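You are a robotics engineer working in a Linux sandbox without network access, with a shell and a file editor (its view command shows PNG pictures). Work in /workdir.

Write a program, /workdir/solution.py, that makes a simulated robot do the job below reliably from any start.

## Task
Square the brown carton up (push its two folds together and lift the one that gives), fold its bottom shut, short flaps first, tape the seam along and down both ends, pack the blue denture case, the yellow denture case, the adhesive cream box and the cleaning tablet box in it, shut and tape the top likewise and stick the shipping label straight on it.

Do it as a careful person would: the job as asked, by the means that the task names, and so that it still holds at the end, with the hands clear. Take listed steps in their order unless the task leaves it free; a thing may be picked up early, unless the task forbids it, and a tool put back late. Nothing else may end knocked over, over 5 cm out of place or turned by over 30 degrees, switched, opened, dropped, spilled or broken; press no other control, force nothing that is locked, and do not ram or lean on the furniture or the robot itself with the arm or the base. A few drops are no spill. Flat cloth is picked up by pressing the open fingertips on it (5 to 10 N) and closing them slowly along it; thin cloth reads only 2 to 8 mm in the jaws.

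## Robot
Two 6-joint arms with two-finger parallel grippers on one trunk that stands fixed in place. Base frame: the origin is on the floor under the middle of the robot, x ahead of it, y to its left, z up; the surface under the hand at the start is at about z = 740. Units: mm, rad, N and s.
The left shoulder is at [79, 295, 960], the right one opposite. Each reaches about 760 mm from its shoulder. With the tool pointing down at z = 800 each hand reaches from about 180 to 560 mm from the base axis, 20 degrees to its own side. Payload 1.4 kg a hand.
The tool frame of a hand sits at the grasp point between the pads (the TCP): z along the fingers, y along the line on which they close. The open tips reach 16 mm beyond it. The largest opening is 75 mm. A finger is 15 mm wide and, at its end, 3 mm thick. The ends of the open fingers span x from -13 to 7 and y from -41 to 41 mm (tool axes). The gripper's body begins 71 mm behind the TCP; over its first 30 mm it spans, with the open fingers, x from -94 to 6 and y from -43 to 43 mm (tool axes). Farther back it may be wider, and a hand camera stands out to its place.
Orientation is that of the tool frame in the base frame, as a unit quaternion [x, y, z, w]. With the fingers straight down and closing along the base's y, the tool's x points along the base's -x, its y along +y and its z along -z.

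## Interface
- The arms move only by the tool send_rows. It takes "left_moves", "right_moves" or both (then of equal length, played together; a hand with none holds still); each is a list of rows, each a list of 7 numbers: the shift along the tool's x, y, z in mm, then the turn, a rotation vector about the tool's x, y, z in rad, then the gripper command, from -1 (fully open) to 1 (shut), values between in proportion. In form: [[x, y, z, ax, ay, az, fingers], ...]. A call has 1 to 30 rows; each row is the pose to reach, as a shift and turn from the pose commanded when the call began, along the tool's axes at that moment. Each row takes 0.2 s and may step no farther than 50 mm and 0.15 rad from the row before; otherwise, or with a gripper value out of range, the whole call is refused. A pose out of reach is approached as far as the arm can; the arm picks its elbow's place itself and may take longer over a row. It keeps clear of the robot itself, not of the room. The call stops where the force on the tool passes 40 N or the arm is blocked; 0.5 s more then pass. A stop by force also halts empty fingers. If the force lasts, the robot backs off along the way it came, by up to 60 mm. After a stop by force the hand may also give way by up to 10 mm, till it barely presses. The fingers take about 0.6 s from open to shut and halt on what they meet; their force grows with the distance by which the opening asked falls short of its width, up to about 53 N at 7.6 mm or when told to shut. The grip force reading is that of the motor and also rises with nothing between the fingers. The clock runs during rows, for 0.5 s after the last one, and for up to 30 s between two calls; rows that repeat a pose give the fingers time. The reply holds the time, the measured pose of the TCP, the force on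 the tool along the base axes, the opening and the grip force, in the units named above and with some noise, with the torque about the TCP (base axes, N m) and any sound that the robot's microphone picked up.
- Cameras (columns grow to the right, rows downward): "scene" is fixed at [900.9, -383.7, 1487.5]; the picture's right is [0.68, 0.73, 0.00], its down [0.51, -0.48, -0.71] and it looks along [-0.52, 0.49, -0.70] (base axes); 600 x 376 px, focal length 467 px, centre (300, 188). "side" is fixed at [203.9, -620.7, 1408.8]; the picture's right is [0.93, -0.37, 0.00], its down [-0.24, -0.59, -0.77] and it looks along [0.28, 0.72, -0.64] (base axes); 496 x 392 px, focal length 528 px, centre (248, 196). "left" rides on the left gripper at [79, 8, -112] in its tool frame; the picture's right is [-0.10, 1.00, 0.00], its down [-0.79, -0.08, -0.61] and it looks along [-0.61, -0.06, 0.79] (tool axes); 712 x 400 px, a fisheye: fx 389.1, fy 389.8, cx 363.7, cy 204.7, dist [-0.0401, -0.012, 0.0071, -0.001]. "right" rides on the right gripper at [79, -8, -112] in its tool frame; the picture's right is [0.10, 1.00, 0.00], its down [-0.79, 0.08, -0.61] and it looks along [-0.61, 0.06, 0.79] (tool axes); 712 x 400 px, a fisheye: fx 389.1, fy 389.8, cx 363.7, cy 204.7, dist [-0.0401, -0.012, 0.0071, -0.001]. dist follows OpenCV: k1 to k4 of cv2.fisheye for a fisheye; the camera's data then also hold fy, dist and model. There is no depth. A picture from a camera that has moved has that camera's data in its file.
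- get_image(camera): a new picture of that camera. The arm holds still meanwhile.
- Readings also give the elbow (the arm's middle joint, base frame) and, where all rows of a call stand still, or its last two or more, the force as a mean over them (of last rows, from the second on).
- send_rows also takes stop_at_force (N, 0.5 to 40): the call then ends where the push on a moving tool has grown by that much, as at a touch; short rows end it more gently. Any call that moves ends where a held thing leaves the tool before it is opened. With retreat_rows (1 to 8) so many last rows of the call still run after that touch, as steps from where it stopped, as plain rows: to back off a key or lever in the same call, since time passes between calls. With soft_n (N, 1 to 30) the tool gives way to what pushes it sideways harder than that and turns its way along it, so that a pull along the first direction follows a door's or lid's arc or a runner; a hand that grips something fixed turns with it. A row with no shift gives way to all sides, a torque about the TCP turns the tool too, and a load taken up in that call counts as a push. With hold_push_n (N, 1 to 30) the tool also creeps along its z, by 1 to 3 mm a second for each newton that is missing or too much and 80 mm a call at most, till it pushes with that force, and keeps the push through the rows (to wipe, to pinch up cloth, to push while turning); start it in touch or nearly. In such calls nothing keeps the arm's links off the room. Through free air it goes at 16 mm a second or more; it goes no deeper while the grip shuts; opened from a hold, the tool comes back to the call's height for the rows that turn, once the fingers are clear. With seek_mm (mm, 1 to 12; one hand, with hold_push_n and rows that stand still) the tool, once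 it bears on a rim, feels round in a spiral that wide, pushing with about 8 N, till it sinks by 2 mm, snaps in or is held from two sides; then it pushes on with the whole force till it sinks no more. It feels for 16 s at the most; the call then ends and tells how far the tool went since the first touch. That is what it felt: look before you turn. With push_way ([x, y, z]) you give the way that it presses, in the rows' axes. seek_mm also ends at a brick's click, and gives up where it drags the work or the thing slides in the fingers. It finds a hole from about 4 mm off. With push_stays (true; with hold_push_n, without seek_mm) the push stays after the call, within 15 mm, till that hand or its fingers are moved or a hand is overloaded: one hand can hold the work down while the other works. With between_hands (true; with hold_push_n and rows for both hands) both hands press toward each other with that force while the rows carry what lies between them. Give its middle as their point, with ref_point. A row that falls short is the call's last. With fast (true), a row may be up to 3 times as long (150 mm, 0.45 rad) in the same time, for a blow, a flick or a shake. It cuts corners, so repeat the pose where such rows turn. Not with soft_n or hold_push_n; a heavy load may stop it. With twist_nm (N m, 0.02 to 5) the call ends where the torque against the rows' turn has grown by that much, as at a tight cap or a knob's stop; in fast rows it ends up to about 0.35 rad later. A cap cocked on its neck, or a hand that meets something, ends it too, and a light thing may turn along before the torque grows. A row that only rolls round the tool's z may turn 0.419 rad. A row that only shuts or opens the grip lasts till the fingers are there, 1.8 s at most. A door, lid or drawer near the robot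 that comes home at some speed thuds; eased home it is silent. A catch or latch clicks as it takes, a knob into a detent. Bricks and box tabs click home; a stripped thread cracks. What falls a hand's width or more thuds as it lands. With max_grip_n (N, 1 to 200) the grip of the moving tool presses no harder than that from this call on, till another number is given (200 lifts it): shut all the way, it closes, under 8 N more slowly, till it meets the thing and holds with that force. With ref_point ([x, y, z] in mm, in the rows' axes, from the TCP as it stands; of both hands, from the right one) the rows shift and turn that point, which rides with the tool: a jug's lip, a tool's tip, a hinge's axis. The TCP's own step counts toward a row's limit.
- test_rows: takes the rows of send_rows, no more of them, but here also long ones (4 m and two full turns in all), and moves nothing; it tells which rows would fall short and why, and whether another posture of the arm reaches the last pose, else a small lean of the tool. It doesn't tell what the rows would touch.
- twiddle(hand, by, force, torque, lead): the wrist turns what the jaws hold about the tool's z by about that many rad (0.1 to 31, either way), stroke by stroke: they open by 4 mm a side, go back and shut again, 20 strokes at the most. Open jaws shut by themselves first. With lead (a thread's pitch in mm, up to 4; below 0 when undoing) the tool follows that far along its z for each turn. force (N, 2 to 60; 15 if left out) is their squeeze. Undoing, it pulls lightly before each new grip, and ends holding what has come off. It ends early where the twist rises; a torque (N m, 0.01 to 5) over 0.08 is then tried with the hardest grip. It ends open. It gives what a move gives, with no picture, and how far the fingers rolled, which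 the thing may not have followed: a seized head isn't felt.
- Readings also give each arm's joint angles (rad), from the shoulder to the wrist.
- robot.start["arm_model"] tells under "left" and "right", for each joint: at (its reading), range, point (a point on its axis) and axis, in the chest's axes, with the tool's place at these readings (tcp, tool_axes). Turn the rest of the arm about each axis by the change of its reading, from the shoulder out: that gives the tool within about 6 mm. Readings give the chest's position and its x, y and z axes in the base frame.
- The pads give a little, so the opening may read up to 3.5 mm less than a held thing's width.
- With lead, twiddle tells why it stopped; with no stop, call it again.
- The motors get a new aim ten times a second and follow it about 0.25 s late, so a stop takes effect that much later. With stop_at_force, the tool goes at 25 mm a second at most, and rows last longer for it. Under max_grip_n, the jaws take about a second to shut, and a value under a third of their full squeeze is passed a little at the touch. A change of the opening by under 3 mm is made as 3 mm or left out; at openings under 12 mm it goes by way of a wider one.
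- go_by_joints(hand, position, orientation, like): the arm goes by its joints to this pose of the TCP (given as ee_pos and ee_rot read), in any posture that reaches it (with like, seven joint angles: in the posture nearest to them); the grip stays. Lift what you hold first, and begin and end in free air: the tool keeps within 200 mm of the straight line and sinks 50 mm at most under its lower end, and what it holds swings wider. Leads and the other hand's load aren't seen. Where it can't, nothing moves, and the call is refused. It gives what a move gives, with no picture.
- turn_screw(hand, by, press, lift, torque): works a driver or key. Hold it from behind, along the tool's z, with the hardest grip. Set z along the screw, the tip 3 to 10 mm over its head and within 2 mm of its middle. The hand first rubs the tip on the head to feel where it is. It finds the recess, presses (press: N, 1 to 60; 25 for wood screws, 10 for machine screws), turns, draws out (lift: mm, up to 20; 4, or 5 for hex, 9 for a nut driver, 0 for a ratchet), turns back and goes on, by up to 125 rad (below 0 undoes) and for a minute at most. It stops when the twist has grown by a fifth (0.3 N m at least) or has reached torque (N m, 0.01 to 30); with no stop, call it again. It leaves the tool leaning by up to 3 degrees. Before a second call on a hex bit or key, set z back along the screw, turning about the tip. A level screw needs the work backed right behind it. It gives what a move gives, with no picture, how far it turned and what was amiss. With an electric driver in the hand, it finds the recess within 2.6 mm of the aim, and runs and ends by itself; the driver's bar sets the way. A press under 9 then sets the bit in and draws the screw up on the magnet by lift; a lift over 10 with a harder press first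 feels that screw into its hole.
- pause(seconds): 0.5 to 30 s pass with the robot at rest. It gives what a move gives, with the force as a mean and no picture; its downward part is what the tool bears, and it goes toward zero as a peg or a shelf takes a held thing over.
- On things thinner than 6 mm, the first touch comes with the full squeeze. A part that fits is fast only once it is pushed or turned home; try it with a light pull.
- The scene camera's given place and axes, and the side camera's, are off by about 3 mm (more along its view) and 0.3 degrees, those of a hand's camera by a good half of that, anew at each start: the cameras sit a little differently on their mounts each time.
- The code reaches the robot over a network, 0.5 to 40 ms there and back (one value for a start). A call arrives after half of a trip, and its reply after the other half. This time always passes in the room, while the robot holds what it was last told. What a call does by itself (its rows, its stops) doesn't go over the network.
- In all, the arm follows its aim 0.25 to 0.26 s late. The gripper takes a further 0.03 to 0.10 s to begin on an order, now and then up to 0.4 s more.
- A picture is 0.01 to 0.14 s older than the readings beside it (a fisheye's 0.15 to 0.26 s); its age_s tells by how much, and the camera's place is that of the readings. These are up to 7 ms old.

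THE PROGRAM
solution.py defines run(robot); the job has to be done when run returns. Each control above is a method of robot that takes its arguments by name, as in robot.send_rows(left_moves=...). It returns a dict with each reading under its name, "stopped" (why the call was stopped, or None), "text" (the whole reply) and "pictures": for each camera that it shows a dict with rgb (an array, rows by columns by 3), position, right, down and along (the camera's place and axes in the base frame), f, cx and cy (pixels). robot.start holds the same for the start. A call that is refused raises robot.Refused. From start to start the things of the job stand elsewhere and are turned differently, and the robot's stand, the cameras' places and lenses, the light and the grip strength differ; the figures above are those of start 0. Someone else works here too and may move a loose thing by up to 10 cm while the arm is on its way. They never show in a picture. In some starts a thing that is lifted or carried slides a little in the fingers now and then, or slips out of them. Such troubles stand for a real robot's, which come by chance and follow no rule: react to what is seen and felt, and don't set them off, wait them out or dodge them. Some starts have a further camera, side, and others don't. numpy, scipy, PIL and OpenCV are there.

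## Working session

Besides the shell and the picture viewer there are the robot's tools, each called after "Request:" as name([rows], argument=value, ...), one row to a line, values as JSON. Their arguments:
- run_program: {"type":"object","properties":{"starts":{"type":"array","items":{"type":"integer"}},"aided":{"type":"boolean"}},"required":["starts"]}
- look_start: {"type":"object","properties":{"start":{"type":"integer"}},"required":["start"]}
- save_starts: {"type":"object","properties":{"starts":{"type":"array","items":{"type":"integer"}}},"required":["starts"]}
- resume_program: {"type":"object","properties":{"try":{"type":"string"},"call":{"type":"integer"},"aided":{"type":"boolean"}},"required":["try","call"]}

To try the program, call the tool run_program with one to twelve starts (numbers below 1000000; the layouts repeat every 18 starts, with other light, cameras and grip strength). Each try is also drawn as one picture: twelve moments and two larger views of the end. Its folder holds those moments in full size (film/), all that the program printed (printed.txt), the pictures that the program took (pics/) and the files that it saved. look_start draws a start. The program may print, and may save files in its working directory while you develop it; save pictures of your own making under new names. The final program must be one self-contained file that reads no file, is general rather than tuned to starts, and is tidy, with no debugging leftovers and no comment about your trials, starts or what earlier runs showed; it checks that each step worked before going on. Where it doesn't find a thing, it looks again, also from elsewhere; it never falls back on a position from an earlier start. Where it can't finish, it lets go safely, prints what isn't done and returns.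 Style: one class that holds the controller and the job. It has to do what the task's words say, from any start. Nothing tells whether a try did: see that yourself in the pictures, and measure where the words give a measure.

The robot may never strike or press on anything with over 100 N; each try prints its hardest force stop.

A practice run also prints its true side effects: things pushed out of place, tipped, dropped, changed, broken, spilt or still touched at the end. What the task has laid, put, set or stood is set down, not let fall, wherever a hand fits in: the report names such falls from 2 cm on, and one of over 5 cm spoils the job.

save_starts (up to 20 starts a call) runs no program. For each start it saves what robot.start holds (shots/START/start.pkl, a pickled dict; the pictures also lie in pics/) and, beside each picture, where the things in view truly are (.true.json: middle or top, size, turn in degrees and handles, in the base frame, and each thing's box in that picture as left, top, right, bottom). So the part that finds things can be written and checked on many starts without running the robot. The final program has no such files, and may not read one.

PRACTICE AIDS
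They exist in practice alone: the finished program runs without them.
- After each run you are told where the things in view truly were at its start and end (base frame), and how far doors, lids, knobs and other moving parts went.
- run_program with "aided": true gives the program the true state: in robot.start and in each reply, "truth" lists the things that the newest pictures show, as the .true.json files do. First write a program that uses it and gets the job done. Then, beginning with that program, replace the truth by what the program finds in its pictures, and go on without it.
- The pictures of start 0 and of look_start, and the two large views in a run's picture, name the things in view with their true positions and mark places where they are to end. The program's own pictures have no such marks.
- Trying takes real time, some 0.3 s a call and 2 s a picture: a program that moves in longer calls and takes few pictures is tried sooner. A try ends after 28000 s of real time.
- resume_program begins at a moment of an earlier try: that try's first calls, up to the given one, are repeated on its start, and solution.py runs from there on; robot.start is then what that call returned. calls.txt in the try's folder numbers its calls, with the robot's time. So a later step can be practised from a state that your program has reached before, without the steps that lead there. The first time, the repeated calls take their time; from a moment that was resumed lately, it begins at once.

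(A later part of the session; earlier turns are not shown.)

```bash
cd /workdir; cat f/00_head.py f/05_things.py
```

```text
"""Builds a flat carton, packs it, tapes it shut and labels it, with two soft arms.

Lengths are in mm, angles in degrees, forces in N. A pose is a pair of a place and axes, a box is a pose with half sizes.
The geometry takes any leading dimensions, so that whole paths, and many candidates for them, are worked out at once.
"""
import itertools

import cv2
import numpy as np
from scipy import ndimage
from scipy.spatial.transform import Rotation

rad, deg = np.radians, np.degrees
EX, EY, EZ = EYE = np.eye(3)
HANDS = ("left", "right")
SIDE = {"left": 1.0, "right": -1.0}
OTHER = {"left": "right", "right": "left"}
TABLE = 740.0

JOINT_LOW = np.array([-148, -88, 2, -88, 2, -118.0])
JOINT_HIGH = np.array([173, 118, 175, 88, 178, 118.0])
STIFFNESS = rad([80, 80, 80, 10, 10, 10])  # N m for each degree
FRICTION = np.array([0.35, 1.0, 0.8, 0.09, 0.1, 0.08])
MOST_TORQUE = np.array([5, 6, 5, 2.5, 2.5, 1.2])

# An arm's error: six joint offsets, its shift, its pitch, the wrist's softness, and its camera's shift and turn.
USUAL_ERROR = np.array([0, 0.6, 0, 1.0, 0, 0, 1, 0, 1, -0.8, 0.9, 0, 0, 0, 0, 0, 0])
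ERROR_SPREAD = np.array([0.4, 0.4, 0.4, 2.5, 2, 2.5, 2, 4, 1.5, 0.3, 0.2, 1.7, 1.7, 1.7, 0.17, 0.17, 0.17])

# Spheres (x, y, z, radius) in the tool's axes; a finger's y counts from its pad.
FINGER = np.array([(-3, 1.5, 14, 2), (5, 1.5, 14, 2), (-10, 3, 4, 3), (4, 3, 4, 3), (-19, 4, -6, 4), (3, 4, -6, 4), (-27, 6, -18, 6),
                   (1, 6, -18, 6), (-35, 8, -30, 8), (-1, 8, -30, 8), (-43, 14, -50, 14), (-7, 14, -50, 14), (-84, 14, -63, 12)])
PALM = np.array([(x, y, -77, 12) for x in (-83, -44, -5) for y in (-32, 0, 32)] + [(-44, 0, z, 31) for z in (-108, -132, -156, -180)]
                + [(x, 0, x / 7 - 134, 9) for x in range(-12, 70, 11)] + [(86, 0, -126, 21)])
TIP_SPHERES = 8
TIP, HEEL = np.array([0, 0, 16.0]), np.array([-5, 0, 16.0])
TRUNK = [(np.array(box[:3]), EYE, np.array(box[3:])) for box in (
    (0, 0, 825, 190, 440, 37), (0, 0, 1200, 40, 40, 400), (60, 300, 940, 52, 52, 85), (60, -300, 940, 52, 52, 85))]


def vec(*parts):
    return np.stack(np.broadcast_arrays(*parts), -1).astype(float)


def size(v):
    return np.linalg.norm(v, axis=-1)


def unit(v):
    return v / size(v)[..., None]


def times(amount, v):
    return np.asarray(amount)[..., None] * v


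def sin(angle):
    return np.sin(rad(angle))


def cos(angle):
    return np.cos(rad(angle))


def heading(v):
    return deg(np.arctan2(v[..., 1], v[..., 0]))


def wrap(angle, period=360):
    return (angle + period / 2) % period - period / 2


def turn(axis, angle):
    skew, angle = np.cross(EYE, np.asarray(axis)[..., None, :]), np.asarray(angle)[..., None, None]
    return EYE + sin(angle) * skew + (1 - cos(angle)) * (skew @ skew)


def spin(v):
    """The turn about v by its length."""
    return turn(v / (size(v)[..., None] + 1e-12), size(v))


def spun(axes):
    return deg(Rotation.from_matrix(axes.reshape(-1, 3, 3)).as_rotvec()).reshape(axes.shape[:-1])


def back(axes):
    return np.swapaxes(axes, -1, -2)


def apply(axes, v):
    return (axes @ np.asarray(v, float)[..., None])[..., 0]


def frame(z, y):
    z, y = np.broadcast_arrays(unit(z), y)
    y = unit(y - times((y * z).sum(-1), z))
    return np.stack([np.cross(y, z), y, z], -1)


def leaning(x, y, roll):
    """The tool pointing down, rolled about the vertical and then leant toward x and y."""
    return spin(vec(y, np.negative(x), 0)) @ turn(EZ, roll) @ frame(-EZ, EY)


def within(outer, inner):
    """A pose or box given in the axes of another pose."""
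    return (outer[0] + apply(outer[1], inner[0]), outer[1] @ inner[1], *inner[2:])


def inverse(pose):
    return -apply(back(pose[1]), pose[0]), back(pose[1])


def shifted(pose, by):
    return (pose[0] + by, *pose[1:])


def grown(box, by):
    return box[0], box[1], box[2] + by


def withdrawn(pose, by):
    """The tool drawn back along its fingers."""
    return pose[0] - times(by, pose[1][..., 2]), pose[1]


def tool_at(point, axes, spot=TIP):
    """The pose at which that spot of the tool lies on the point."""
    return point - apply(axes, spot), axes


def rows(path):
    """The path with as many places as axes, and at least one row."""
    shape = np.broadcast_shapes(path[0].shape[:-1], path[1].shape[:-2], (1,))
    return np.broadcast_to(path[0], shape + (3,)), np.broadcast_to(path[1], shape + (3, 3))


def row(path, index):
    places, axes = rows(path)
    return places[..., index, :], axes[..., index, :, :]


def joined(*paths):
    paths = [rows(path) for path in paths]
    lead = np.broadcast_shapes(*(path[0].shape[:-2] for path in paths))
    return tuple(np.concatenate([np.broadcast_to(path[k], lead + path[k].shape[-2 - k:]) for path in paths], -2 - k) for k in (0, 1))


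def least(*values):
    return np.min(np.broadcast_arrays(*values), 0)


def chain(hand, q):
    """The tool's pose, the axes behind joint 4, and the places of shoulder, elbow, joint 4 and wrist."""
    side = SIDE[hand]
    base = turn(EZ, -side * q[..., 0])
    points = [vec(60, 300 * side, 960) + 20 * base[..., 0]]
    for k, link in enumerate(((0, 0, 264), (-60, 0, 245), (0, 0, 74))):
        axes = base @ turn(EY, q[..., 1:k + 2].sum(-1))
        points.append(points[-1] + apply(axes, link))
    tool = axes @ turn(EX, side * (90 - q[..., 4])) @ turn(EZ, -side * q[..., 5])
    return (points[-1] + apply(tool, (44, 0, 166.3)), tool), axes, points


def solve(hand, pose):
    """The joint angles for a pose, and how much farther the arm could stretch."""
    side, forearm, crook = SIDE[hand], np.hypot(245, 60), deg(np.arctan2(60, 245))
    wrist = pose[0] - apply(pose[1], (44, 0, 166.3)) - vec(60, 300 * side, 960)
    axes = turn(EZ, -heading(wrist)) @ pose[1]
    lean, swing = (heading(axes[..., ::-2, 2]) + 30) % 360 - 30, deg(np.arcsin(np.clip(-axes[..., 1, 2], -1, 1)))
    roll = heading((turn(EX, -swing) @ turn(EY, -lean) @ axes)[..., 0])
    reach = vec(wrist[..., 2] - 74 * cos(lean), size(wrist[..., :2]) - 20 - 74 * sin(lean))
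    bend = deg(np.arccos(np.clip((size(reach) ** 2 - 264 ** 2 - forearm ** 2) / (2 * 264 * forearm), -1, 1)))
    upper = heading(reach) - heading(vec(264 + forearm * cos(bend), forearm * sin(bend)))
    q = vec(-side * heading(wrist), upper, bend + crook, lean - upper - bend - crook, 90 - side * swing, -side * roll)
    return q, 264 + forearm - size(reach)


def jacobian(hand, q, spot):
    """For each joint, how a spot of the tool shifts (m) and turns for each rad."""
    tool, axes, (shoulder, elbow, fourth, wrist) = chain(hand, q)
    side, point = SIDE[hand], tool[0] + apply(tool[1], spot)
    joints = [(-side * EZ, vec(60, 300 * side, 0)), (axes[..., 1], shoulder), (axes[..., 1], elbow), (axes[..., 1], fourth),
              (-side * axes[..., 0], wrist), (-side * tool[1][..., 2], wrist)]
    return np.stack([np.concatenate(np.broadcast_arrays(np.cross(axis, point - at) / 1000, axis), -1) for axis, at in joints], -2)


def sag(q, error):
    """How far the links stand from where the motors read, by their offsets and their weight."""
    lean, swing = q[..., 1:4].sum(-1), q[..., 4] - 90
    wrist = sin(lean) * (0.69 + 0.62 * cos(swing)), 0.62 * sin(swing) * cos(lean)
    elbow = wrist[0] + 4.5 * sin(q[..., 1] + q[..., 2] - 14)
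    soft = [error[10] * (0.37 * torque + 0.12 * np.tanh(torque / 0.05)) for torque in wrist]
    return error[:6] + vec(0, 0.03 * (elbow + 7.2 * sin(q[..., 1])), 0.03 * elbow, *soft, 0)


def mounting(error):
    pivot, axes = vec(60, 0, 960), turn(EY, error[9])
    return pivot + error[6:9] - axes @ pivot, axes


def true_pose(hand, q, error):
    return within(mounting(error), chain(hand, q + sag(q, error))[0])


def arm_error(hand, home, shares=0):
    """The error that is off the usual one by those shares of its spread. Its shift counts at the tool, in the home posture."""
    error = USUAL_ERROR + ERROR_SPREAD * shares
    error[6:9] += error[6:9] + chain(hand, home)[0][0] - true_pose(hand, home, error)[0]
    return error


def motor_angles(hand, pose, error):
    """What the motors read at a true pose, and the margin to the nearest limit."""
    q, spare = solve(hand, within(inverse(mounting(error)), pose))
    q = q - sag(q - error[:6], error)
    return q, np.minimum(np.minimum(q - JOINT_LOW, JOINT_HIGH - q).min(-1), spare / 2)


def box_gap(spheres, box):
    """For each pose and sphere, its distance from the box."""
    local = np.abs((spheres[0] - np.asarray(box[0])[..., None, :]) @ box[1]) - box[2]
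    return size(np.maximum(local, 0)) + np.minimum(local.max(-1), 0) - spheres[1]


def sphere_gap(one, other):
    square = (one[0] ** 2).sum(-1)[..., None] + (other[0] ** 2).sum(-1)[..., None, :] - 2 * one[0] @ back(other[0])
    return (np.sqrt(np.maximum(square, 0)) - one[1][:, None] - other[1]).min((-1, -2))


def all_of(spheres):
    """The spheres of a whole path as one set."""
    return spheres[0].reshape(1, -1, 3), np.resize(spheres[1], spheres[0].size // 3)


def search(score, *bounds, rounds=8, crowd=96):
    """The parameters within the bounds that score highest, and that score. score gets a column of values for each."""
    low, high = np.array(bounds, float).T
    chance = np.random.default_rng(0)
    tried = chance.uniform(low, high, (4 * crowd, len(low)))
    scores = score(*tried.T[..., None])
    for _ in range(rounds):
        top = np.argsort(-scores)[:crowd // 6]
        tried, scores = tried[top], scores[top]
        parents = tried[chance.integers(len(top), size=crowd) ** 2 // len(top)]
        spread = (0.7 * tried.std(0) + 0.02 * (high - low)) * chance.uniform(0.1, 1, (crowd, 1))
        new = np.clip(parents + spread * chance.normal(size=parents.shape), low, high)
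        tried, scores = np.vstack([tried, new]), np.r_[scores, score(*new.T[..., None])]
    return tried[scores.argmax()], scores.max()


FACINGS = (0, 90, 180, 270)


def hinge(facing, angle):
    """The hinge of the upper flap on the wall that faces that way, folded in by the angle: x out of the flap, z to its rim."""
    return within((0, turn(EZ, facing)), (vec(70, 0, 48) if facing % 180 else vec(95, 0, 44.5), turn(EY, np.negative(angle))))


def flap(carton, facing, angle):
    return within(within(carton, hinge(facing, angle)), (vec(0, 0, 35), EYE, vec(1.75, 95 if facing % 180 else 67, 35)))


def on_flap(carton, facing, angle, along, out):
    return within(within(carton, hinge(facing, angle)), (vec(3, along, out), EYE))[0]


def flap_grip(carton, facing, angle, slant, along, out=52, side=-1):
    """The jaws round a flap, the fingers slanting along its hinge. side tells which way round they are."""
    return within(within(carton, hinge(facing, angle)), (vec(0, along, out), frame(vec(0, sin(slant), -cos(slant)), times(np.sign(side), EX))))


def across_seam(carton, along, out=0, up=0, lean=38):
    """The right hand's fingers lying across the seam, or drawn out from there, to keep the long flaps down."""
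    return within(carton, tool_at(vec(along, 16 - out, 46 + up), frame(vec(0, sin(lean), -cos(lean)), EX), HEEL))


def body(carton, above=48):
    """The carton's box from the table up to that height over its middle."""
    below = carton[0][..., 2] - TABLE
    return within(carton, (vec(0, 0, (above - below) / 2), EYE, vec(97, 72, (above + below) / 2)))


# The tape gun's axes: x toward its roller, y toward its roll, z up as it lies.
ROLLER = vec(142, -47, 0)
GUN_WEIGHT = 4.7
GUN_SPHERES = np.array([(x, -15, 0, 18) for x in (-140, -112, -84, -56)] + [(35, 12, 0, 56), (-20, -15, -10, 22), (95, -30, -22, 12), (125, -25, 0, 14)]
                       + [(142, -47, z, 13) for z in (-17, 0, 17)])


# The roller's way over the carton: along, up, the gun's slope, and its push along and up.
SEAM = np.array([(-135, 70, 82, 0, 0), (-116, -20, 82, 0, 0), (-109, -10, 82, 1.5, 0), (-109, 42, 88, 4.5, 0),
                 (-112, 46, 88, 0, 0), (-110, 68, 88, 0, 0), (-86, 68, 88, 0, 0), (-76, 61, 88, 0, -1), (-40, 62, 85, 0, -5), (86, 62, 42, 0, -6),
                 (97, 66, 40, 0, 0), (116, 62, 38, 0, 0), (116, 40, 38, 0, 0), (109, 30, 38, -1.5, 0), (109, -10, 38, -4.5, 0), (112, -14, 62, -4, 0)])


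def gun_grip(facing):
    """The jaws round the gun's handle, with the hand's camera toward the roller (1) or away from it (-1)."""
    return vec(-52 + 8 * facing, -16.5, -7), frame(-EZ, -facing * EY)


def gun_on(carton, along, up, slope, across=0, yaw=0, tilt=0):
    """The gun with its roller at that place in the plane of the seam."""
    return within(carton, tool_at(vec(along, across, up), spin(vec(tilt, 0, yaw)) @ frame(EY, vec(-sin(slope), 0, cos(slope))), ROLLER))


GOODS = {"blue denture case": vec(78, 58, 36), "yellow denture case": vec(78, 58, 36), "cleaning tablet box": vec(70, 45, 34),
         "adhesive cream box": vec(105, 30, 24)}
# Where each lies in the carton: along, across, the height under it, its turn, and its play lengthwise.
SLOTS = dict(zip(GOODS, ((53, 0, -42, 90, 20), (-28, -29, -42, 0, 5), (-28, 34, -42, 0, 5), (-17, 0, -6, 90, 5))))
SPREAD = -15
FOOTPRINT = np.array([(x, y, 15, 0) for x in (-97, -48, 0, 48, 97) for y in (-72, -24, 24, 72)])
CORNERS = vec(*np.meshgrid((-1, 1), (-1, 1), (-1, 1), indexing="ij")).reshape(8, 3)


def spheres_at(path, spheres):
    return path[0][..., None, :] + spheres[:, :3] @ back(path[1]), spheres[:, 3]


def walls(carton):
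    """The open carton's sides and flaps."""
    return [box for facing in FACINGS for box in (
        within(within(carton, hinge(facing, 0)), (vec(1, 0, -48), EYE, vec(2, 97 if facing % 180 else 72, 48))), flap(carton, facing, SPREAD * (facing % 180 > 0)))]


def resting(place, axes, half):
    """A tilted box with its lowest corner at the place's height."""
    return place + times(apply(np.abs(axes), half)[..., 2], EZ), axes


def label_grip(label, pitch, yaw, side, back=0):
    """The jaws above and below the label's near end. The label's x points to its far end."""
    return within(label, tool_at(vec(-41 - back, 0, 0), turn(EY, pitch) @ turn(EZ, yaw) @ frame(EX, times(np.sign(side), EZ))))


# What stands round the work, in the axes of the bench: the room's wall, its door's lever and the leaflet on its easel.
FURNITURE = {"wall": (vec(0, 898, 400), EYE, vec(2000, 500, 1000)), "lever": (vec(-355, 385, 281), EYE, vec(80, 28, 18)),
             "leaflet": within((vec(329, 75, 133), turn(EY, 35)), (vec(100, 0, 0), EYE, vec(108, 216, 168)))}
BENCH_EDGE = -165
# The edges of the bench and of the mat on it: their ends, and the direction across them.
BENCH_RIMS = [(np.linspace(*ends, 30), across) for *ends, across in (
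    ((-165, -410, 0), (-165, -10, 0), EX), ((-165, 0, 0), (-165, 400, 0), EX), ((-160, -420, 0), (440, -420, 0), EY),
    ((-160, 405, 0), (340, 405, 0), EY), ((447, -410, 0), (447, -140, 0), EX))]


def level(x, y, yaw, z=TABLE):
    return vec(x, y, z), turn(EZ, yaw)


def placing(pose):
    return vec(*pose[0][:2], heading(pose[1][:, 0]))


def between(first, last, share):
    return first[0] + times(share, last[0] - first[0]), spin(times(share, spun(last[1] @ back(first[1])))) @ first[1]


def outline(path, half, count=5):
    """Points along the edges of a box that goes along the path."""
    points = np.array([point for point in itertools.product(np.linspace(-1, 1, count), repeat=3) if sorted(np.abs(point))[1] == 1])
    return spheres_at(rows(path), np.c_[points * half, np.zeros(len(points))])


def clearance(spheres, boxes):
    return least(*(box_gap(spheres, box).min((-1, -2)) for box in boxes))


def panels(carton, shear=0, upper=(0, 0, 0, 0), lower=(0, 0, 0, 0)):
    """The walls and flaps of a carton that is out of square by the shear, with the flaps folded in by those angles."""
    boxes = []
    for facing, *angles in zip(FACINGS, upper, lower):
        long = facing % 180 > 0
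        wall = within(carton, (turn(EZ, facing + shear * long)[..., 0] * (70 if long else 95), turn(EZ, facing + shear * (not long))))
        boxes.append(within(wall, (vec(1.75, 0, 0), EYE, vec(1.75, 95 if long else 70, 48))))
        for end, angle in zip((1, -1), angles):
            crease = within(wall, (vec(0, 0, end * (48 if long else 44.5)), turn(EY, -end * np.asarray(angle))))
            boxes.append(within(crease, (vec(1.75, 0, 35 * end), EYE, vec(1.75, 95 if long else 64, 35))))
    return boxes


def lying(flat, angle):
    """The carton on a long wall, with its bottom toward the robot, opened by the angle from where it lay flat."""
    return within(flat, (vec(0, 70 - 70 * cos(angle), 3.5 + 70 * sin(angle)), frame(-EX, EZ)))


def flat_panels(x, y, yaw, angle=2, up=0):
    return panels(lying(level(x, y, yaw, TABLE + up), angle), angle - 90)


# For squaring: the corner of each hand that lies in its fold, the jaws' opening, and how far the half open carton is slid to the right.
FOLD_SPOT = {"left": vec(7, -3, 16), "right": vec(7, -13, 16)}
FOLD_JAWS = {"left": 0, "right": 26}
SLIDE = 90


def at_fold(flat, hand, along, lean, angle=2, slide=0, out=0, up=0):
    """The hand at its fold, or that far out of it and over it, when the carton has opened by the angle."""
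    if hand == "left":
        point, lean = vec(along, 165 - slide + out + 0 * angle, 3.2 + up), (lean[0], lean[1] - slide / 6)
    else:
        point = vec(along, -25 - 140 * cos(angle) - slide - out, 4.4 + 140 * sin(angle) + up)
    return within(flat, tool_at(point, turn(EX, lean[1]) @ leaning(lean[0], 0, 0), FOLD_SPOT[hand]))


# The boxes that bear each thing's colour, and the height at which it lies.
CASE = [(np.zeros(3), EYE, vec(*half, 18)) for half in ((39, 19), (35.5, 25.5), (29, 29))]
SHAPES = {"gun": ([(vec(x, -16.5, 0), EYE, vec(16.2, 10.3, 15.5)) for x in (-137, -104.5, -72, -39.5)]
                  + [(vec(35, 9.5, 25), turn(EZ, yaw), vec(34, 14, 1)) for yaw in (0, 45, 90, 135)], 29),
          "label": ([(np.zeros(3), EYE, vec(57, 38, 0.3))], 75), "blue denture case": (CASE, 18), "yellow denture case": (CASE, 18),
          "cleaning tablet box": ([(np.zeros(3), EYE, vec(35, 22.5, 17))], 17), "adhesive cream box": ([(11.5 * EZ, EYE, vec(52.5, 15, 0.5))], 12)}
# The boxes that the arms keep clear of. The label's first is its feeder.
HULLS = {"gun": [(vec(-87, -16, 0), EYE, vec(67, 12, 18)), (vec(35, 10, 0), EYE, vec(53, 53, 29)), (vec(115, -35, 0), EYE, vec(40, 25, 29))],
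         "label": [(vec(26, 0, -37), EYE, vec(59, 60, 38)), *SHAPES["label"][0]], **{name: [(np.zeros(3), EYE, whole / 2)] for name, whole in GOODS.items()}}


def shape(name, pose):
    return [within(pose, box) for box in SHAPES[name][0]]
```

```bash
cd /workdir; cat f/10_see.py f/20_arm.py
```

```text
# Colours as ranges: the least and most hue, the least and most saturation, the least brightness, and their worth.
WHITE = (-99, 399, -1, 0.16, 2.1, 1)
COLOURS = {"carton": [(20, 46, 0.25, 0.5, 0.2, 1), (20, 60, 0.4, 2, 0.2, 0)], "tape": [(20, 48, 0.5, 2, 0.2, 1)], "gun": [(-15, 14, 0.42, 2, 0.3, 1)],
           "label": [WHITE], "blue denture case": [(195, 230, 0.36, 2, 0.3, 1)], "yellow denture case": [(34, 62, 0.52, 2, 0.5, 1)],
           "cleaning tablet box": [(236, 295, 0.11, 2, 0.4, 1)], "adhesive cream box": [WHITE, (110, 185, 0.12, 2, 1, 1)]}
CARD = vec(2.36, 2, 1.5)
SEEN, WELL_SEEN = 0.7, 0.85
# A finger's and the palm's corners, as the hand's own camera sees them.
FINGER_RIM = np.array([(x, y, z) for x, z, thick in ((7, 16, 3), (-5, 16, 3), (7, -45, 26), (7, -62, 26), (-55, -42, 26), (-97, -56, 26)) for y in (-1, thick)])
PALM_RIM = np.array([(x, y, z) for x in (-97, 6) for y in range(-45, 46, 10) for z in (-64, -88)])
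LENS = vec(79, 0, -112)


def aimed(target, far, axes, off=25):
    """The tool's pose at which its camera has the target that far away, and that far off the fingers' line."""
    return tool_at(target, axes, LENS + times(far, vec(-sin(off), 0, cos(off))))


def camera_pose(picture):
    return vec(*picture["position"]), vec(*(picture[axis] for axis in ("right", "down", "along")))


def sharpened(rgb):
    """The picture with each pixel on the light or the dark side of an edge, not between."""
    rgb = np.float32(cv2.GaussianBlur(rgb, (0, 0), 0.8))
    light, dark = cv2.dilate(rgb, None), cv2.erode(rgb, None)
    return np.uint8(np.where((2 * rgb - light - dark).sum(-1, keepdims=True) > 0, light, dark))


def view_of(camera, picture):
    rgb = np.asarray(picture["rgb"])
    return dict(camera=camera, rgb=rgb, planes=cv2.split(sharpened(rgb)), clear=np.ones(rgb.shape[:2], np.uint8), pose=camera_pose(picture),
                focal=vec(picture["f"], picture.get("fy", picture["f"])), centre=vec(picture["cx"], picture["cy"]), bend=picture.get("dist"))


def to_pixels(view, points):
    local = (points - view["pose"][0]) @ view["pose"][1]
    off = size(local[..., :2]) + 1e-9
    angle = np.minimum(np.arctan2(off, local[..., 2]), 1.5)
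    out = np.tan(angle) if view["bend"] is None else angle * np.polyval([*view["bend"][::-1], 1], angle ** 2)
    return view["centre"] + view["focal"] * times(out / off, local[..., :2])


def to_rays(view, pixels):
    """The pixels' directions in the camera's axes."""
    flat = (pixels - view["centre"]) / view["focal"]
    out = size(flat) + 1e-9
    angle = np.arctan(out)
    for _ in range(0 if view["bend"] is None else 6):
        angle = out / np.polyval([*view["bend"][::-1], 1], angle ** 2)
    return np.concatenate([times(np.sin(angle) / out, flat), np.cos(angle)[..., None]], -1)


def sample(image, pixels):
    return ndimage.map_coordinates(image, [pixels[..., 1], pixels[..., 0]], np.float32, order=1)


def colour(view, pixels):
    return np.stack([sample(plane, pixels) for plane in view["planes"]], -1)


def cover_hull(view, points):
    hull = cv2.convexHull(to_pixels(view, points).astype(np.int32))
    cv2.polylines(cv2.fillConvexPoly(view["clear"], hull, 0), [hull], True, 0, 9)


def cover_spheres(view, centres, radii):
    radii = view["focal"][0] * 1.1 * np.minimum(radii / size(centres - view["pose"][0]), 1)
    for centre, radius in zip(to_pixels(view, centres).astype(int).tolist(), radii):
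        cv2.circle(view["clear"], centre, int(radius), 0, -1)


def likeness(rgb, name):
    """From -1 to 1, how much these colours, in shares of grey, are that thing's."""
    hue, saturation, brightness = np.moveaxis(cv2.cvtColor(np.float32(rgb).reshape(1, -1, 3), cv2.COLOR_RGB2HSV).reshape(rgb.shape), -1, 0)
    hue = (hue + 40) % 360 - 40
    return np.max([least((hue - first) / 4, (last - hue) / 4, (saturation - pale) / 0.04, (deep - saturation) / 0.04, (brightness / dark - 1) / 0.15, worth)
                   for first, last, pale, deep, dark, worth in COLOURS[name]], 0).clip(-1)


def entry(eye, rays, box):
    """At which share of each ray the box begins, and across which of its axes."""
    start, half = (np.float32(v)[..., None] for v in (apply(back(box[1]), eye - box[0]), box[2]))
    pace = 1 / (np.float32(back(box[1])) @ np.float32(rays.T) + 1e-9)
    middle, depth = -start * pace, half * abs(pace)
    near, far = np.moveaxis(middle - depth, -2, 0), np.moveaxis(middle + depth, -2, 0)
    first, last = np.maximum(np.maximum(*near[:2]), near[2]), np.minimum(np.minimum(*far[:2]), far[2])
    return np.where((first < last) & (first > 0), first, np.inf), (first == near[1]) + np.uint8(2) * (first == near[2])


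def faces(eye, rays, boxes):
    """For each ray, a number for the face that it meets first, or 0."""
    nearest, face = np.float32(np.inf), np.uint8(0)
    for k, box in enumerate(boxes):
        share, axis = entry(eye, rays, box)
        nearest, face = np.minimum(share, nearest), np.where(share < nearest, axis + np.uint8(3 * k + 1), face)
    return face


def matches(views):
    """Rows of two views' numbers and a ray of each toward what seems the same spot."""
    sift, seen, found = cv2.SIFT_create(1000, contrastThreshold=0.02), [], []
    for i, view in enumerate(views):
        keys, marks = sift.detectAndCompute(cv2.cvtColor(view["rgb"], cv2.COLOR_RGB2GRAY), cv2.erode(view["clear"], np.ones((7, 7))))
        if len(keys) > 9:
            marks, rays = np.sqrt(marks / marks.sum(1, keepdims=True)), to_rays(view, np.array([key.pt for key in keys]) - 0.25)
            for j, other_marks, other_rays in seen:
                apart = 1 - marks @ other_marks.T
                best, two = apart.argmin(1), np.partition(apart, 1, 1)[:, :2]
                sure = (apart.argmin(0)[best] == np.arange(len(marks))) & (two[:, 0] < 0.64 * two[:, 1])
                found.append(np.c_[np.full((len(rays), 2), (i, j)), rays, other_rays[best]][sure][::sure.sum() // 60 + 1])
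            seen.append((i, marks, rays))
    return np.vstack(found)


def crossing(eyes, axes, pairs):
    """By how many pixels the paired rays miss each other, and whether they meet at a likely place."""
    i, j = pairs[:, :2].T.astype(int)
    one, other, base = np.einsum("nij,nj->ni", axes[i], pairs[:, 2:5]), np.einsum("nij,nj->ni", axes[j], pairs[:, 5:]), eyes[j] - eyes[i]
    normal = np.cross(one, other)
    square = (normal ** 2).sum(1) + 1e-9
    far = np.array([(np.cross(base, ray) * normal).sum(1) / square for ray in (other, one)])
    return 390 * (normal * base).sum(1) / np.sqrt(square) / (np.hypot(*far) + 1e-9), (far > 80).all(0) & (far < 1200).all(0) & (square > 0.01)


class Packer:
    """The controller of both arms, and the job."""

    def __init__(self, robot):
        self.robot, self.now = robot, robot.start
        self.home = {hand: self.angles(hand) for hand in HANDS}
        self.error = {hand: arm_error(hand, self.home[hand]) for hand in HANDS}
        self.sent = {hand: self.reading(hand) for hand in HANDS}
        self.goal = {hand: self.pose(hand) for hand in HANDS}
        self.opening = {hand: min(self.now[hand + "_opening"], 75) for hand in HANDS}
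        self.bias = {hand: np.zeros(6) for hand in HANDS}
        self.drag = {hand: np.zeros(6) for hand in HANDS}
        self.push = {hand: (np.zeros(3), TIP) for hand in HANDS}
        self.rub = {hand: np.zeros(3) for hand in HANDS}
        self.weight = {hand: (np.zeros(3), TIP) for hand in HANDS}
        self.carried = {hand: np.zeros((0, 4)) for hand in HANDS}
        self.mount = {hand: within(inverse(chain(hand, self.home[hand])[0]), camera_pose(self.now["pictures"][hand])) for hand in HANDS}
        self.offset = {camera: np.zeros(3) for camera in self.now["pictures"] if camera not in HANDS}
        self.grey, self.at, self.things, self.heard = {}, {}, {}, ""
        self.upper, self.lower, self.shear = np.zeros(4), np.zeros(4), 0
        self.bench = self.flat = level(420, 110, 0)

    # The arms

    def call(self, name, **arguments):
        self.now = {**self.now, **getattr(self.robot, name)(**arguments)}
        self.heard += "".join(line for line in self.now["text"].splitlines() if line.startswith("heard"))
        self.noted(name, arguments)  #DEV

    def reading(self, hand):
        return vec(*self.now[hand + "_ee_pos"]), Rotation.from_quat(self.now[hand + "_ee_rot"]).as_matrix()

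    def angles(self, hand):
        return deg(np.delete(self.now[hand + "_joint angles"], 2))

    def lag(self, hand):
        return solve(hand, self.sent[hand])[0] - self.angles(hand)

    def link_angles(self, hand):
        """The motors' angles, less what the gears give under the load."""
        lag = self.lag(hand)
        return self.angles(hand) - 0.04 * lag - vec(0.12, 0, 0, 0, 0, 0) * np.tanh(10 * lag)

    def pose(self, hand):
        return true_pose(hand, self.link_angles(hand), self.error[hand])

    def point(self, hand, spot=TIP):
        return within(self.pose(hand), (spot, EYE))[0]

    def behind(self, hand):
        return size(self.pose(hand)[0] - self.goal[hand][0])

    def torque(self, hand, q, load):
        return apply(jacobian(hand, q, load[1])[..., :3], load[0])

    def felt(self, hand, spot=TIP):
        """The force that the tool exerts at that spot, besides bearing what it holds."""
        q = self.angles(hand)
        torque = STIFFNESS * self.lag(hand) - self.torque(hand, q, self.weight[hand]) - FRICTION * self.drag[hand]
        return np.linalg.lstsq(jacobian(hand, q, spot)[:, :3] / FRICTION[:, None], torque / FRICTION, rcond=None)[0]

    def resume(self, hand):
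        """Makes the pose where the hand stands its command again."""
        place, axes = self.sent[hand] = self.reading(hand)
        try:
            self.call("go_by_joints", hand=hand, position=place.tolist(), orientation=Rotation.from_matrix(axes).as_quat().tolist())
        except self.robot.Refused:
            pass
        self.goal[hand], self.bias[hand] = self.pose(hand), np.zeros(6)

    def send(self, paths, **options):
        """Plays the paths' rows, each led by as much as friction and loads hold the arm back."""
        commands = {}
        for hand, path in paths.items():
            q = motor_angles(hand, joined(self.goal[hand], path), self.error[hand])[0]
            drags = []
            for change in np.diff(q, axis=0):
                self.drag[hand] = np.clip(self.drag[hand] + change / 0.2, -1, 1)
                drags.append(self.drag[hand])
            before = solve(hand, self.sent[hand])[0]
            loads = self.weight[hand], (self.push[hand][0] + self.rub[hand], self.push[hand][1])
            lead = self.bias[hand] + sum(self.torque(hand, q, load) for load in loads) / STIFFNESS
            lead += 0.7 * FRICTION / STIFFNESS * np.array(drags[:1] + drags)
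            lead += times(np.linspace(1, 0, len(q)) ** 2, before - q[0] - lead[0])
            commands[hand], self.goal[hand] = np.clip(q + lead, JOINT_LOW + 0.3, JOINT_HIGH - 0.3), row(path, -1)
        poses = [chain(hand, q)[0] for hand, q in commands.items()]
        strides = np.max([np.maximum(size(np.diff(p, axis=0)) / 45, size(spun(back(R[:-1]) @ R[1:])) / 8) for p, R in poses], 0)
        marks = np.concatenate([k + np.arange(1, n + 1) / n for k, n in enumerate(strides.astype(int) + 1)])
        for part in np.array_split(marks, -(-len(marks) // 30)):
            moves = {}
            for hand, q in commands.items():
                path = chain(hand, vec(*(np.interp(part, np.arange(len(q)), joint) for joint in q.T)))[0]
                place, axes = within(inverse(self.sent[hand]), path)
                moves[hand + "_moves"] = np.c_[place, rad(spun(axes)), np.full(len(part), 1 - self.opening[hand] / 37.5)].tolist()
                self.sent[hand] = row(path, -1)
            self.call("send_rows", **moves, **options)
            if self.now["stopped"] or "out of reach" in self.now["text"]:
                let_go = "left the tool" in self.now["text"]
                for hand in paths:
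                    self.resume(hand)
                reached = sum(size(rows(path)[0] - self.goal[hand][0]) for hand, path in paths.items()).argmin()
                return let_go and self.send({hand: row(path, slice(reached, None)) for hand, path in paths.items()}, **options)
        return True

    def spaced(self, paths, step):
        """The paths from the hands' goals on, with equal numbers of rows at most one step apart."""
        count = max(len(rows(path)[0]) for path in paths.values())
        ways = {hand: joined(self.goal[hand], row(path, np.minimum(np.arange(count), len(rows(path)[0]) - 1))) for hand, path in paths.items()}
        legs = {hand: (np.diff(p, axis=0), spun(R[1:] @ back(R[:-1]))) for hand, (p, R) in ways.items()}
        steps = np.max([np.maximum(size(shift) / step, size(swing) / min(step / 2.5, 7)) for shift, swing in legs.values()], 0).astype(int) + 1
        leg, share = np.repeat(np.arange(count), steps), np.concatenate([np.arange(1, n + 1) / n for n in steps])
        return {hand: (p[leg] + times(share, legs[hand][0][leg]), spin(times(share, legs[hand][1][leg])) @ R[leg]) for hand, (p, R) in ways.items()}

    def move(self, step=15, **paths):
        return self.send(self.spaced(paths, step))

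    def correct(self, hand):
        """Leads the arm on by what it still lacks of its goal; while it pushes, only by a force across the push."""
        q, (force, spot) = self.link_angles(hand), self.push[hand]
        lack = motor_angles(hand, self.goal[hand], self.error[hand])[0] - q
        if force.any():
            motion, plane = jacobian(hand, q, spot)[:, :3], np.linalg.svd(force[None])[2][1:]
            motion = motion @ plane.T
            rub = plane @ self.rub[hand] + 0.7 * np.linalg.solve(motion.T @ (motion / STIFFNESS[:, None]), lack @ motion)
            self.rub[hand] = rub @ plane / max(1, size(rub) / 12)
        else:
            torque = STIFFNESS * (self.bias[hand] + 0.8 * lack)
            self.bias[hand] = torque / max(1, *np.abs(torque / MOST_TORQUE)) / STIFFNESS

    def settle(self, *hands, rounds=2):
        for _ in range(rounds):
            for hand in hands:
                self.correct(hand)
            self.send({hand: self.goal[hand] for hand in hands})

    def follow(self, step=8, **paths):
        """Goes along the paths row by row, and corrects the arms after each. It ends where one is held back."""
        paths = self.spaced(paths, step)
        for k in range(len(next(iter(paths.values()))[0])):
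            if not self.send({hand: row(path, k) for hand, path in paths.items()}) or max(map(self.behind, paths)) > 25:
                say("BLOCKED", self.calls, *map(self.behind, paths))  #DEV
                if getattr(self, "strict", 0) and "truth" in self.now and type(self.robot).__name__ != "Fake": self.show("", "lr"); self.peek(); raise SystemError("blocked")  #DEV
                return False
            for hand in paths:
                self.correct(hand)
        return True

    def press(self, hand, force, spot=TIP):
        self.push[hand], self.rub[hand] = (np.array(force, float), spot), self.rub[hand] * np.any(force)

    def relax(self, *hands):
        for hand in hands:
            self.push[hand], self.rub[hand], self.bias[hand] = (np.zeros(3), TIP), np.zeros(3), np.zeros(6)

    def jaws(self, hand, opening, **options):
        self.opening[hand] = opening
        self.send({hand: row(self.goal[hand], [0] * 5)}, **options)
        return self.now[hand + "_opening"]

    # Keeping clear

    def spheres(self, hand, path, opening=0):
        """Spheres that cover the arm along a path, the fingertips first, and its margin to the limits."""
        path = rows(path)
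        q, margin = motor_angles(hand, path, self.error[hand])
        finger = FINGER + (0, opening / 2, 0, 0)
        tool = np.vstack([np.stack([finger, finger * (1, -1, 1, 1)], 1).reshape(-1, 4), PALM, self.carried[hand]])
        _, axes, (shoulder, elbow, fourth, wrist) = chain(hand, q + self.error[hand][:6])
        forearm = -230 * (axes @ turn(EY, -q[..., 3]))[..., 2]
        arm = [(wrist - 62 * axes[..., 0], 42), ((wrist + fourth) / 2 - 45 * axes[..., 0], 30), (elbow, 48), (0.4 * shoulder + 0.6 * elbow, 38)]
        arm += [(fourth + share * forearm, 43) for share in np.linspace(0, 1, 5)]
        links = np.stack([centre for centre, _ in arm], -2) + self.error[hand][6:9]
        centres = np.concatenate([path[0][..., None, :] + tool[:, :3] @ back(path[1]), links], -2)
        return centres, np.r_[tool[:, 3], [radius for _, radius in arm]], margin

    def standing(self, hand):
        return self.spheres(hand, self.goal[hand], self.opening[hand])

    def room(self, *without):
        return TRUNK + [box for name, boxes in self.things.items() if name not in without for box in boxes]

    def put(self, name, pose):
        self.at[name], self.things[name] = pose, [within(pose, box) for box in HULLS[name]]

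    def put_carton(self, pose, upper=None):
        """Notes where the carton is, and how the flaps at the end that its z points to stand."""
        self.upper = self.upper if upper is None else vec(*upper)
        below = 48 + 70 * cos(self.lower.min())
        self.at["carton"] = pose
        self.things["carton"] = [within(pose, (vec(0, 0, 24 - below / 2), EYE, vec(97, 72, 24 + below / 2))), *map(flap, [pose] * 4, FACINGS, self.upper)]

    def gaps(self, spheres, boxes, arms=(), table=TABLE):
        """For each pose, the least distance from the limits, the table, the boxes and other arms."""
        return least(2.5 * spheres[2] - 5, (spheres[0][..., 2] - spheres[1]).min(-1) - table,
                     *(box_gap(spheres, box).min(-1) for box in boxes), *(sphere_gap(spheres, arm) - 6 for arm in arms))

    def slant_gaps(self, spheres, *boxes):
        """The same for boxes that the fingertips touch: near the tips, a small distance counts for more."""
        share = np.clip(size(spheres[0] - spheres[0][..., :4, :].mean(-2, keepdims=True)) / 150, 0.05, 1)
        return least(*((box_gap(spheres, box) / share)[..., TIP_SPHERES:].min(-1) for box in boxes))

    def plan_pair(self, arm, *bounds):
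        """For each hand, the parameters at which arm gives it the best score, with its spheres clear of the other's."""
        ways, others = {}, []
        for hand in HANDS * 2:
            def score(*way):
                spheres, own = arm(hand, *way)
                return own + least(30, *(sphere_gap(spheres, other).min(-1) for other in others)) - 30

            ways[hand], best = search(score, *bounds, crowd=64)
            others = [arm(hand, *ways[hand][:, None, None])[0]]
            say("pair", hand, ways[hand], best)  #DEV
        return ways

    def travel(self, hand, pose, opening=None, boxes=None):
        """Goes through free air, along a curve of the joints that keeps clear of everything."""
        opening = self.opening[hand] if opening is None else opening
        boxes, other = self.room() if boxes is None else boxes, [self.standing(OTHER[hand])]
        first, last = motor_angles(hand, joined(self.goal[hand], pose), self.error[hand])[0]

        def curve(bulge, count=19):
            t, bulge = np.linspace(0, 1, count)[:, None], vec(*bulge)
            q = first + (last - first) * t + 3 * t * (1 - t) * ((1 - t) * bulge[..., :6] + t * bulge[..., 6:])
            return true_pose(hand, np.clip(q, JOINT_LOW, JOINT_HIGH), self.error[hand])

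        def score(*bulge):
            path = curve(bulge)
            gaps = self.gaps(self.spheres(hand, path, max(opening, self.opening[hand])), boxes, other)
            run = np.cumsum(size(np.diff(path[0], axis=-2, prepend=path[0][..., :1, :])), -1)
            wanted = least(35, gaps[..., :1] + run / 4, gaps[..., -1:] + (run[..., -1:] - run) / 4)
            return (gaps - wanted).min(-1) - np.abs(vec(*bulge)).sum((-1, -2)) / 25 - run[..., -1] / 100

        bulge, best = np.zeros(12), score(*np.zeros((12, 1, 1)))[0]
        for reach in (20, 45, 80):
            if best < -9 - reach / 10:
                bulge, best = max((bulge, best), search(score, *[(-reach, reach)] * 12, crowd=48, rounds=10), key=lambda found: found[1])
        say("travel", hand, round(best), self.gaps(self.spheres(hand, curve(bulge), opening), boxes, other)[::3].round()) if best < -15 else 0  #DEV
        self.relax(hand)
        self.opening[hand] = opening
        path = curve(bulge, 41)
        count = int(np.maximum(size(np.diff(path[0], axis=0)) / 28, size(spun(path[1][1:] @ back(path[1][:-1]))) / 6).sum()) + 3
        return self.send({hand: row(curve(bulge, count), slice(1, None))})

    def park(self, hand):
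        pose = vec(300, 330 * SIDE[hand], 1020), leaning(25, 0, 0)
        if size(self.goal[hand][0] - pose[0]) > 20:
            self.travel(hand, pose)

    def travel_both(self, poses, opening):
        gaps = {hand: sphere_gap(self.spheres(hand, pose, opening), self.standing(OTHER[hand])).min() for hand, pose in poses.items()}
        first = max(gaps, key=gaps.get)
        if gaps[first] < 30:
            self.park(OTHER[first])
        for hand in first, OTHER[first]:
            self.travel(hand, poses[hand], opening)
```

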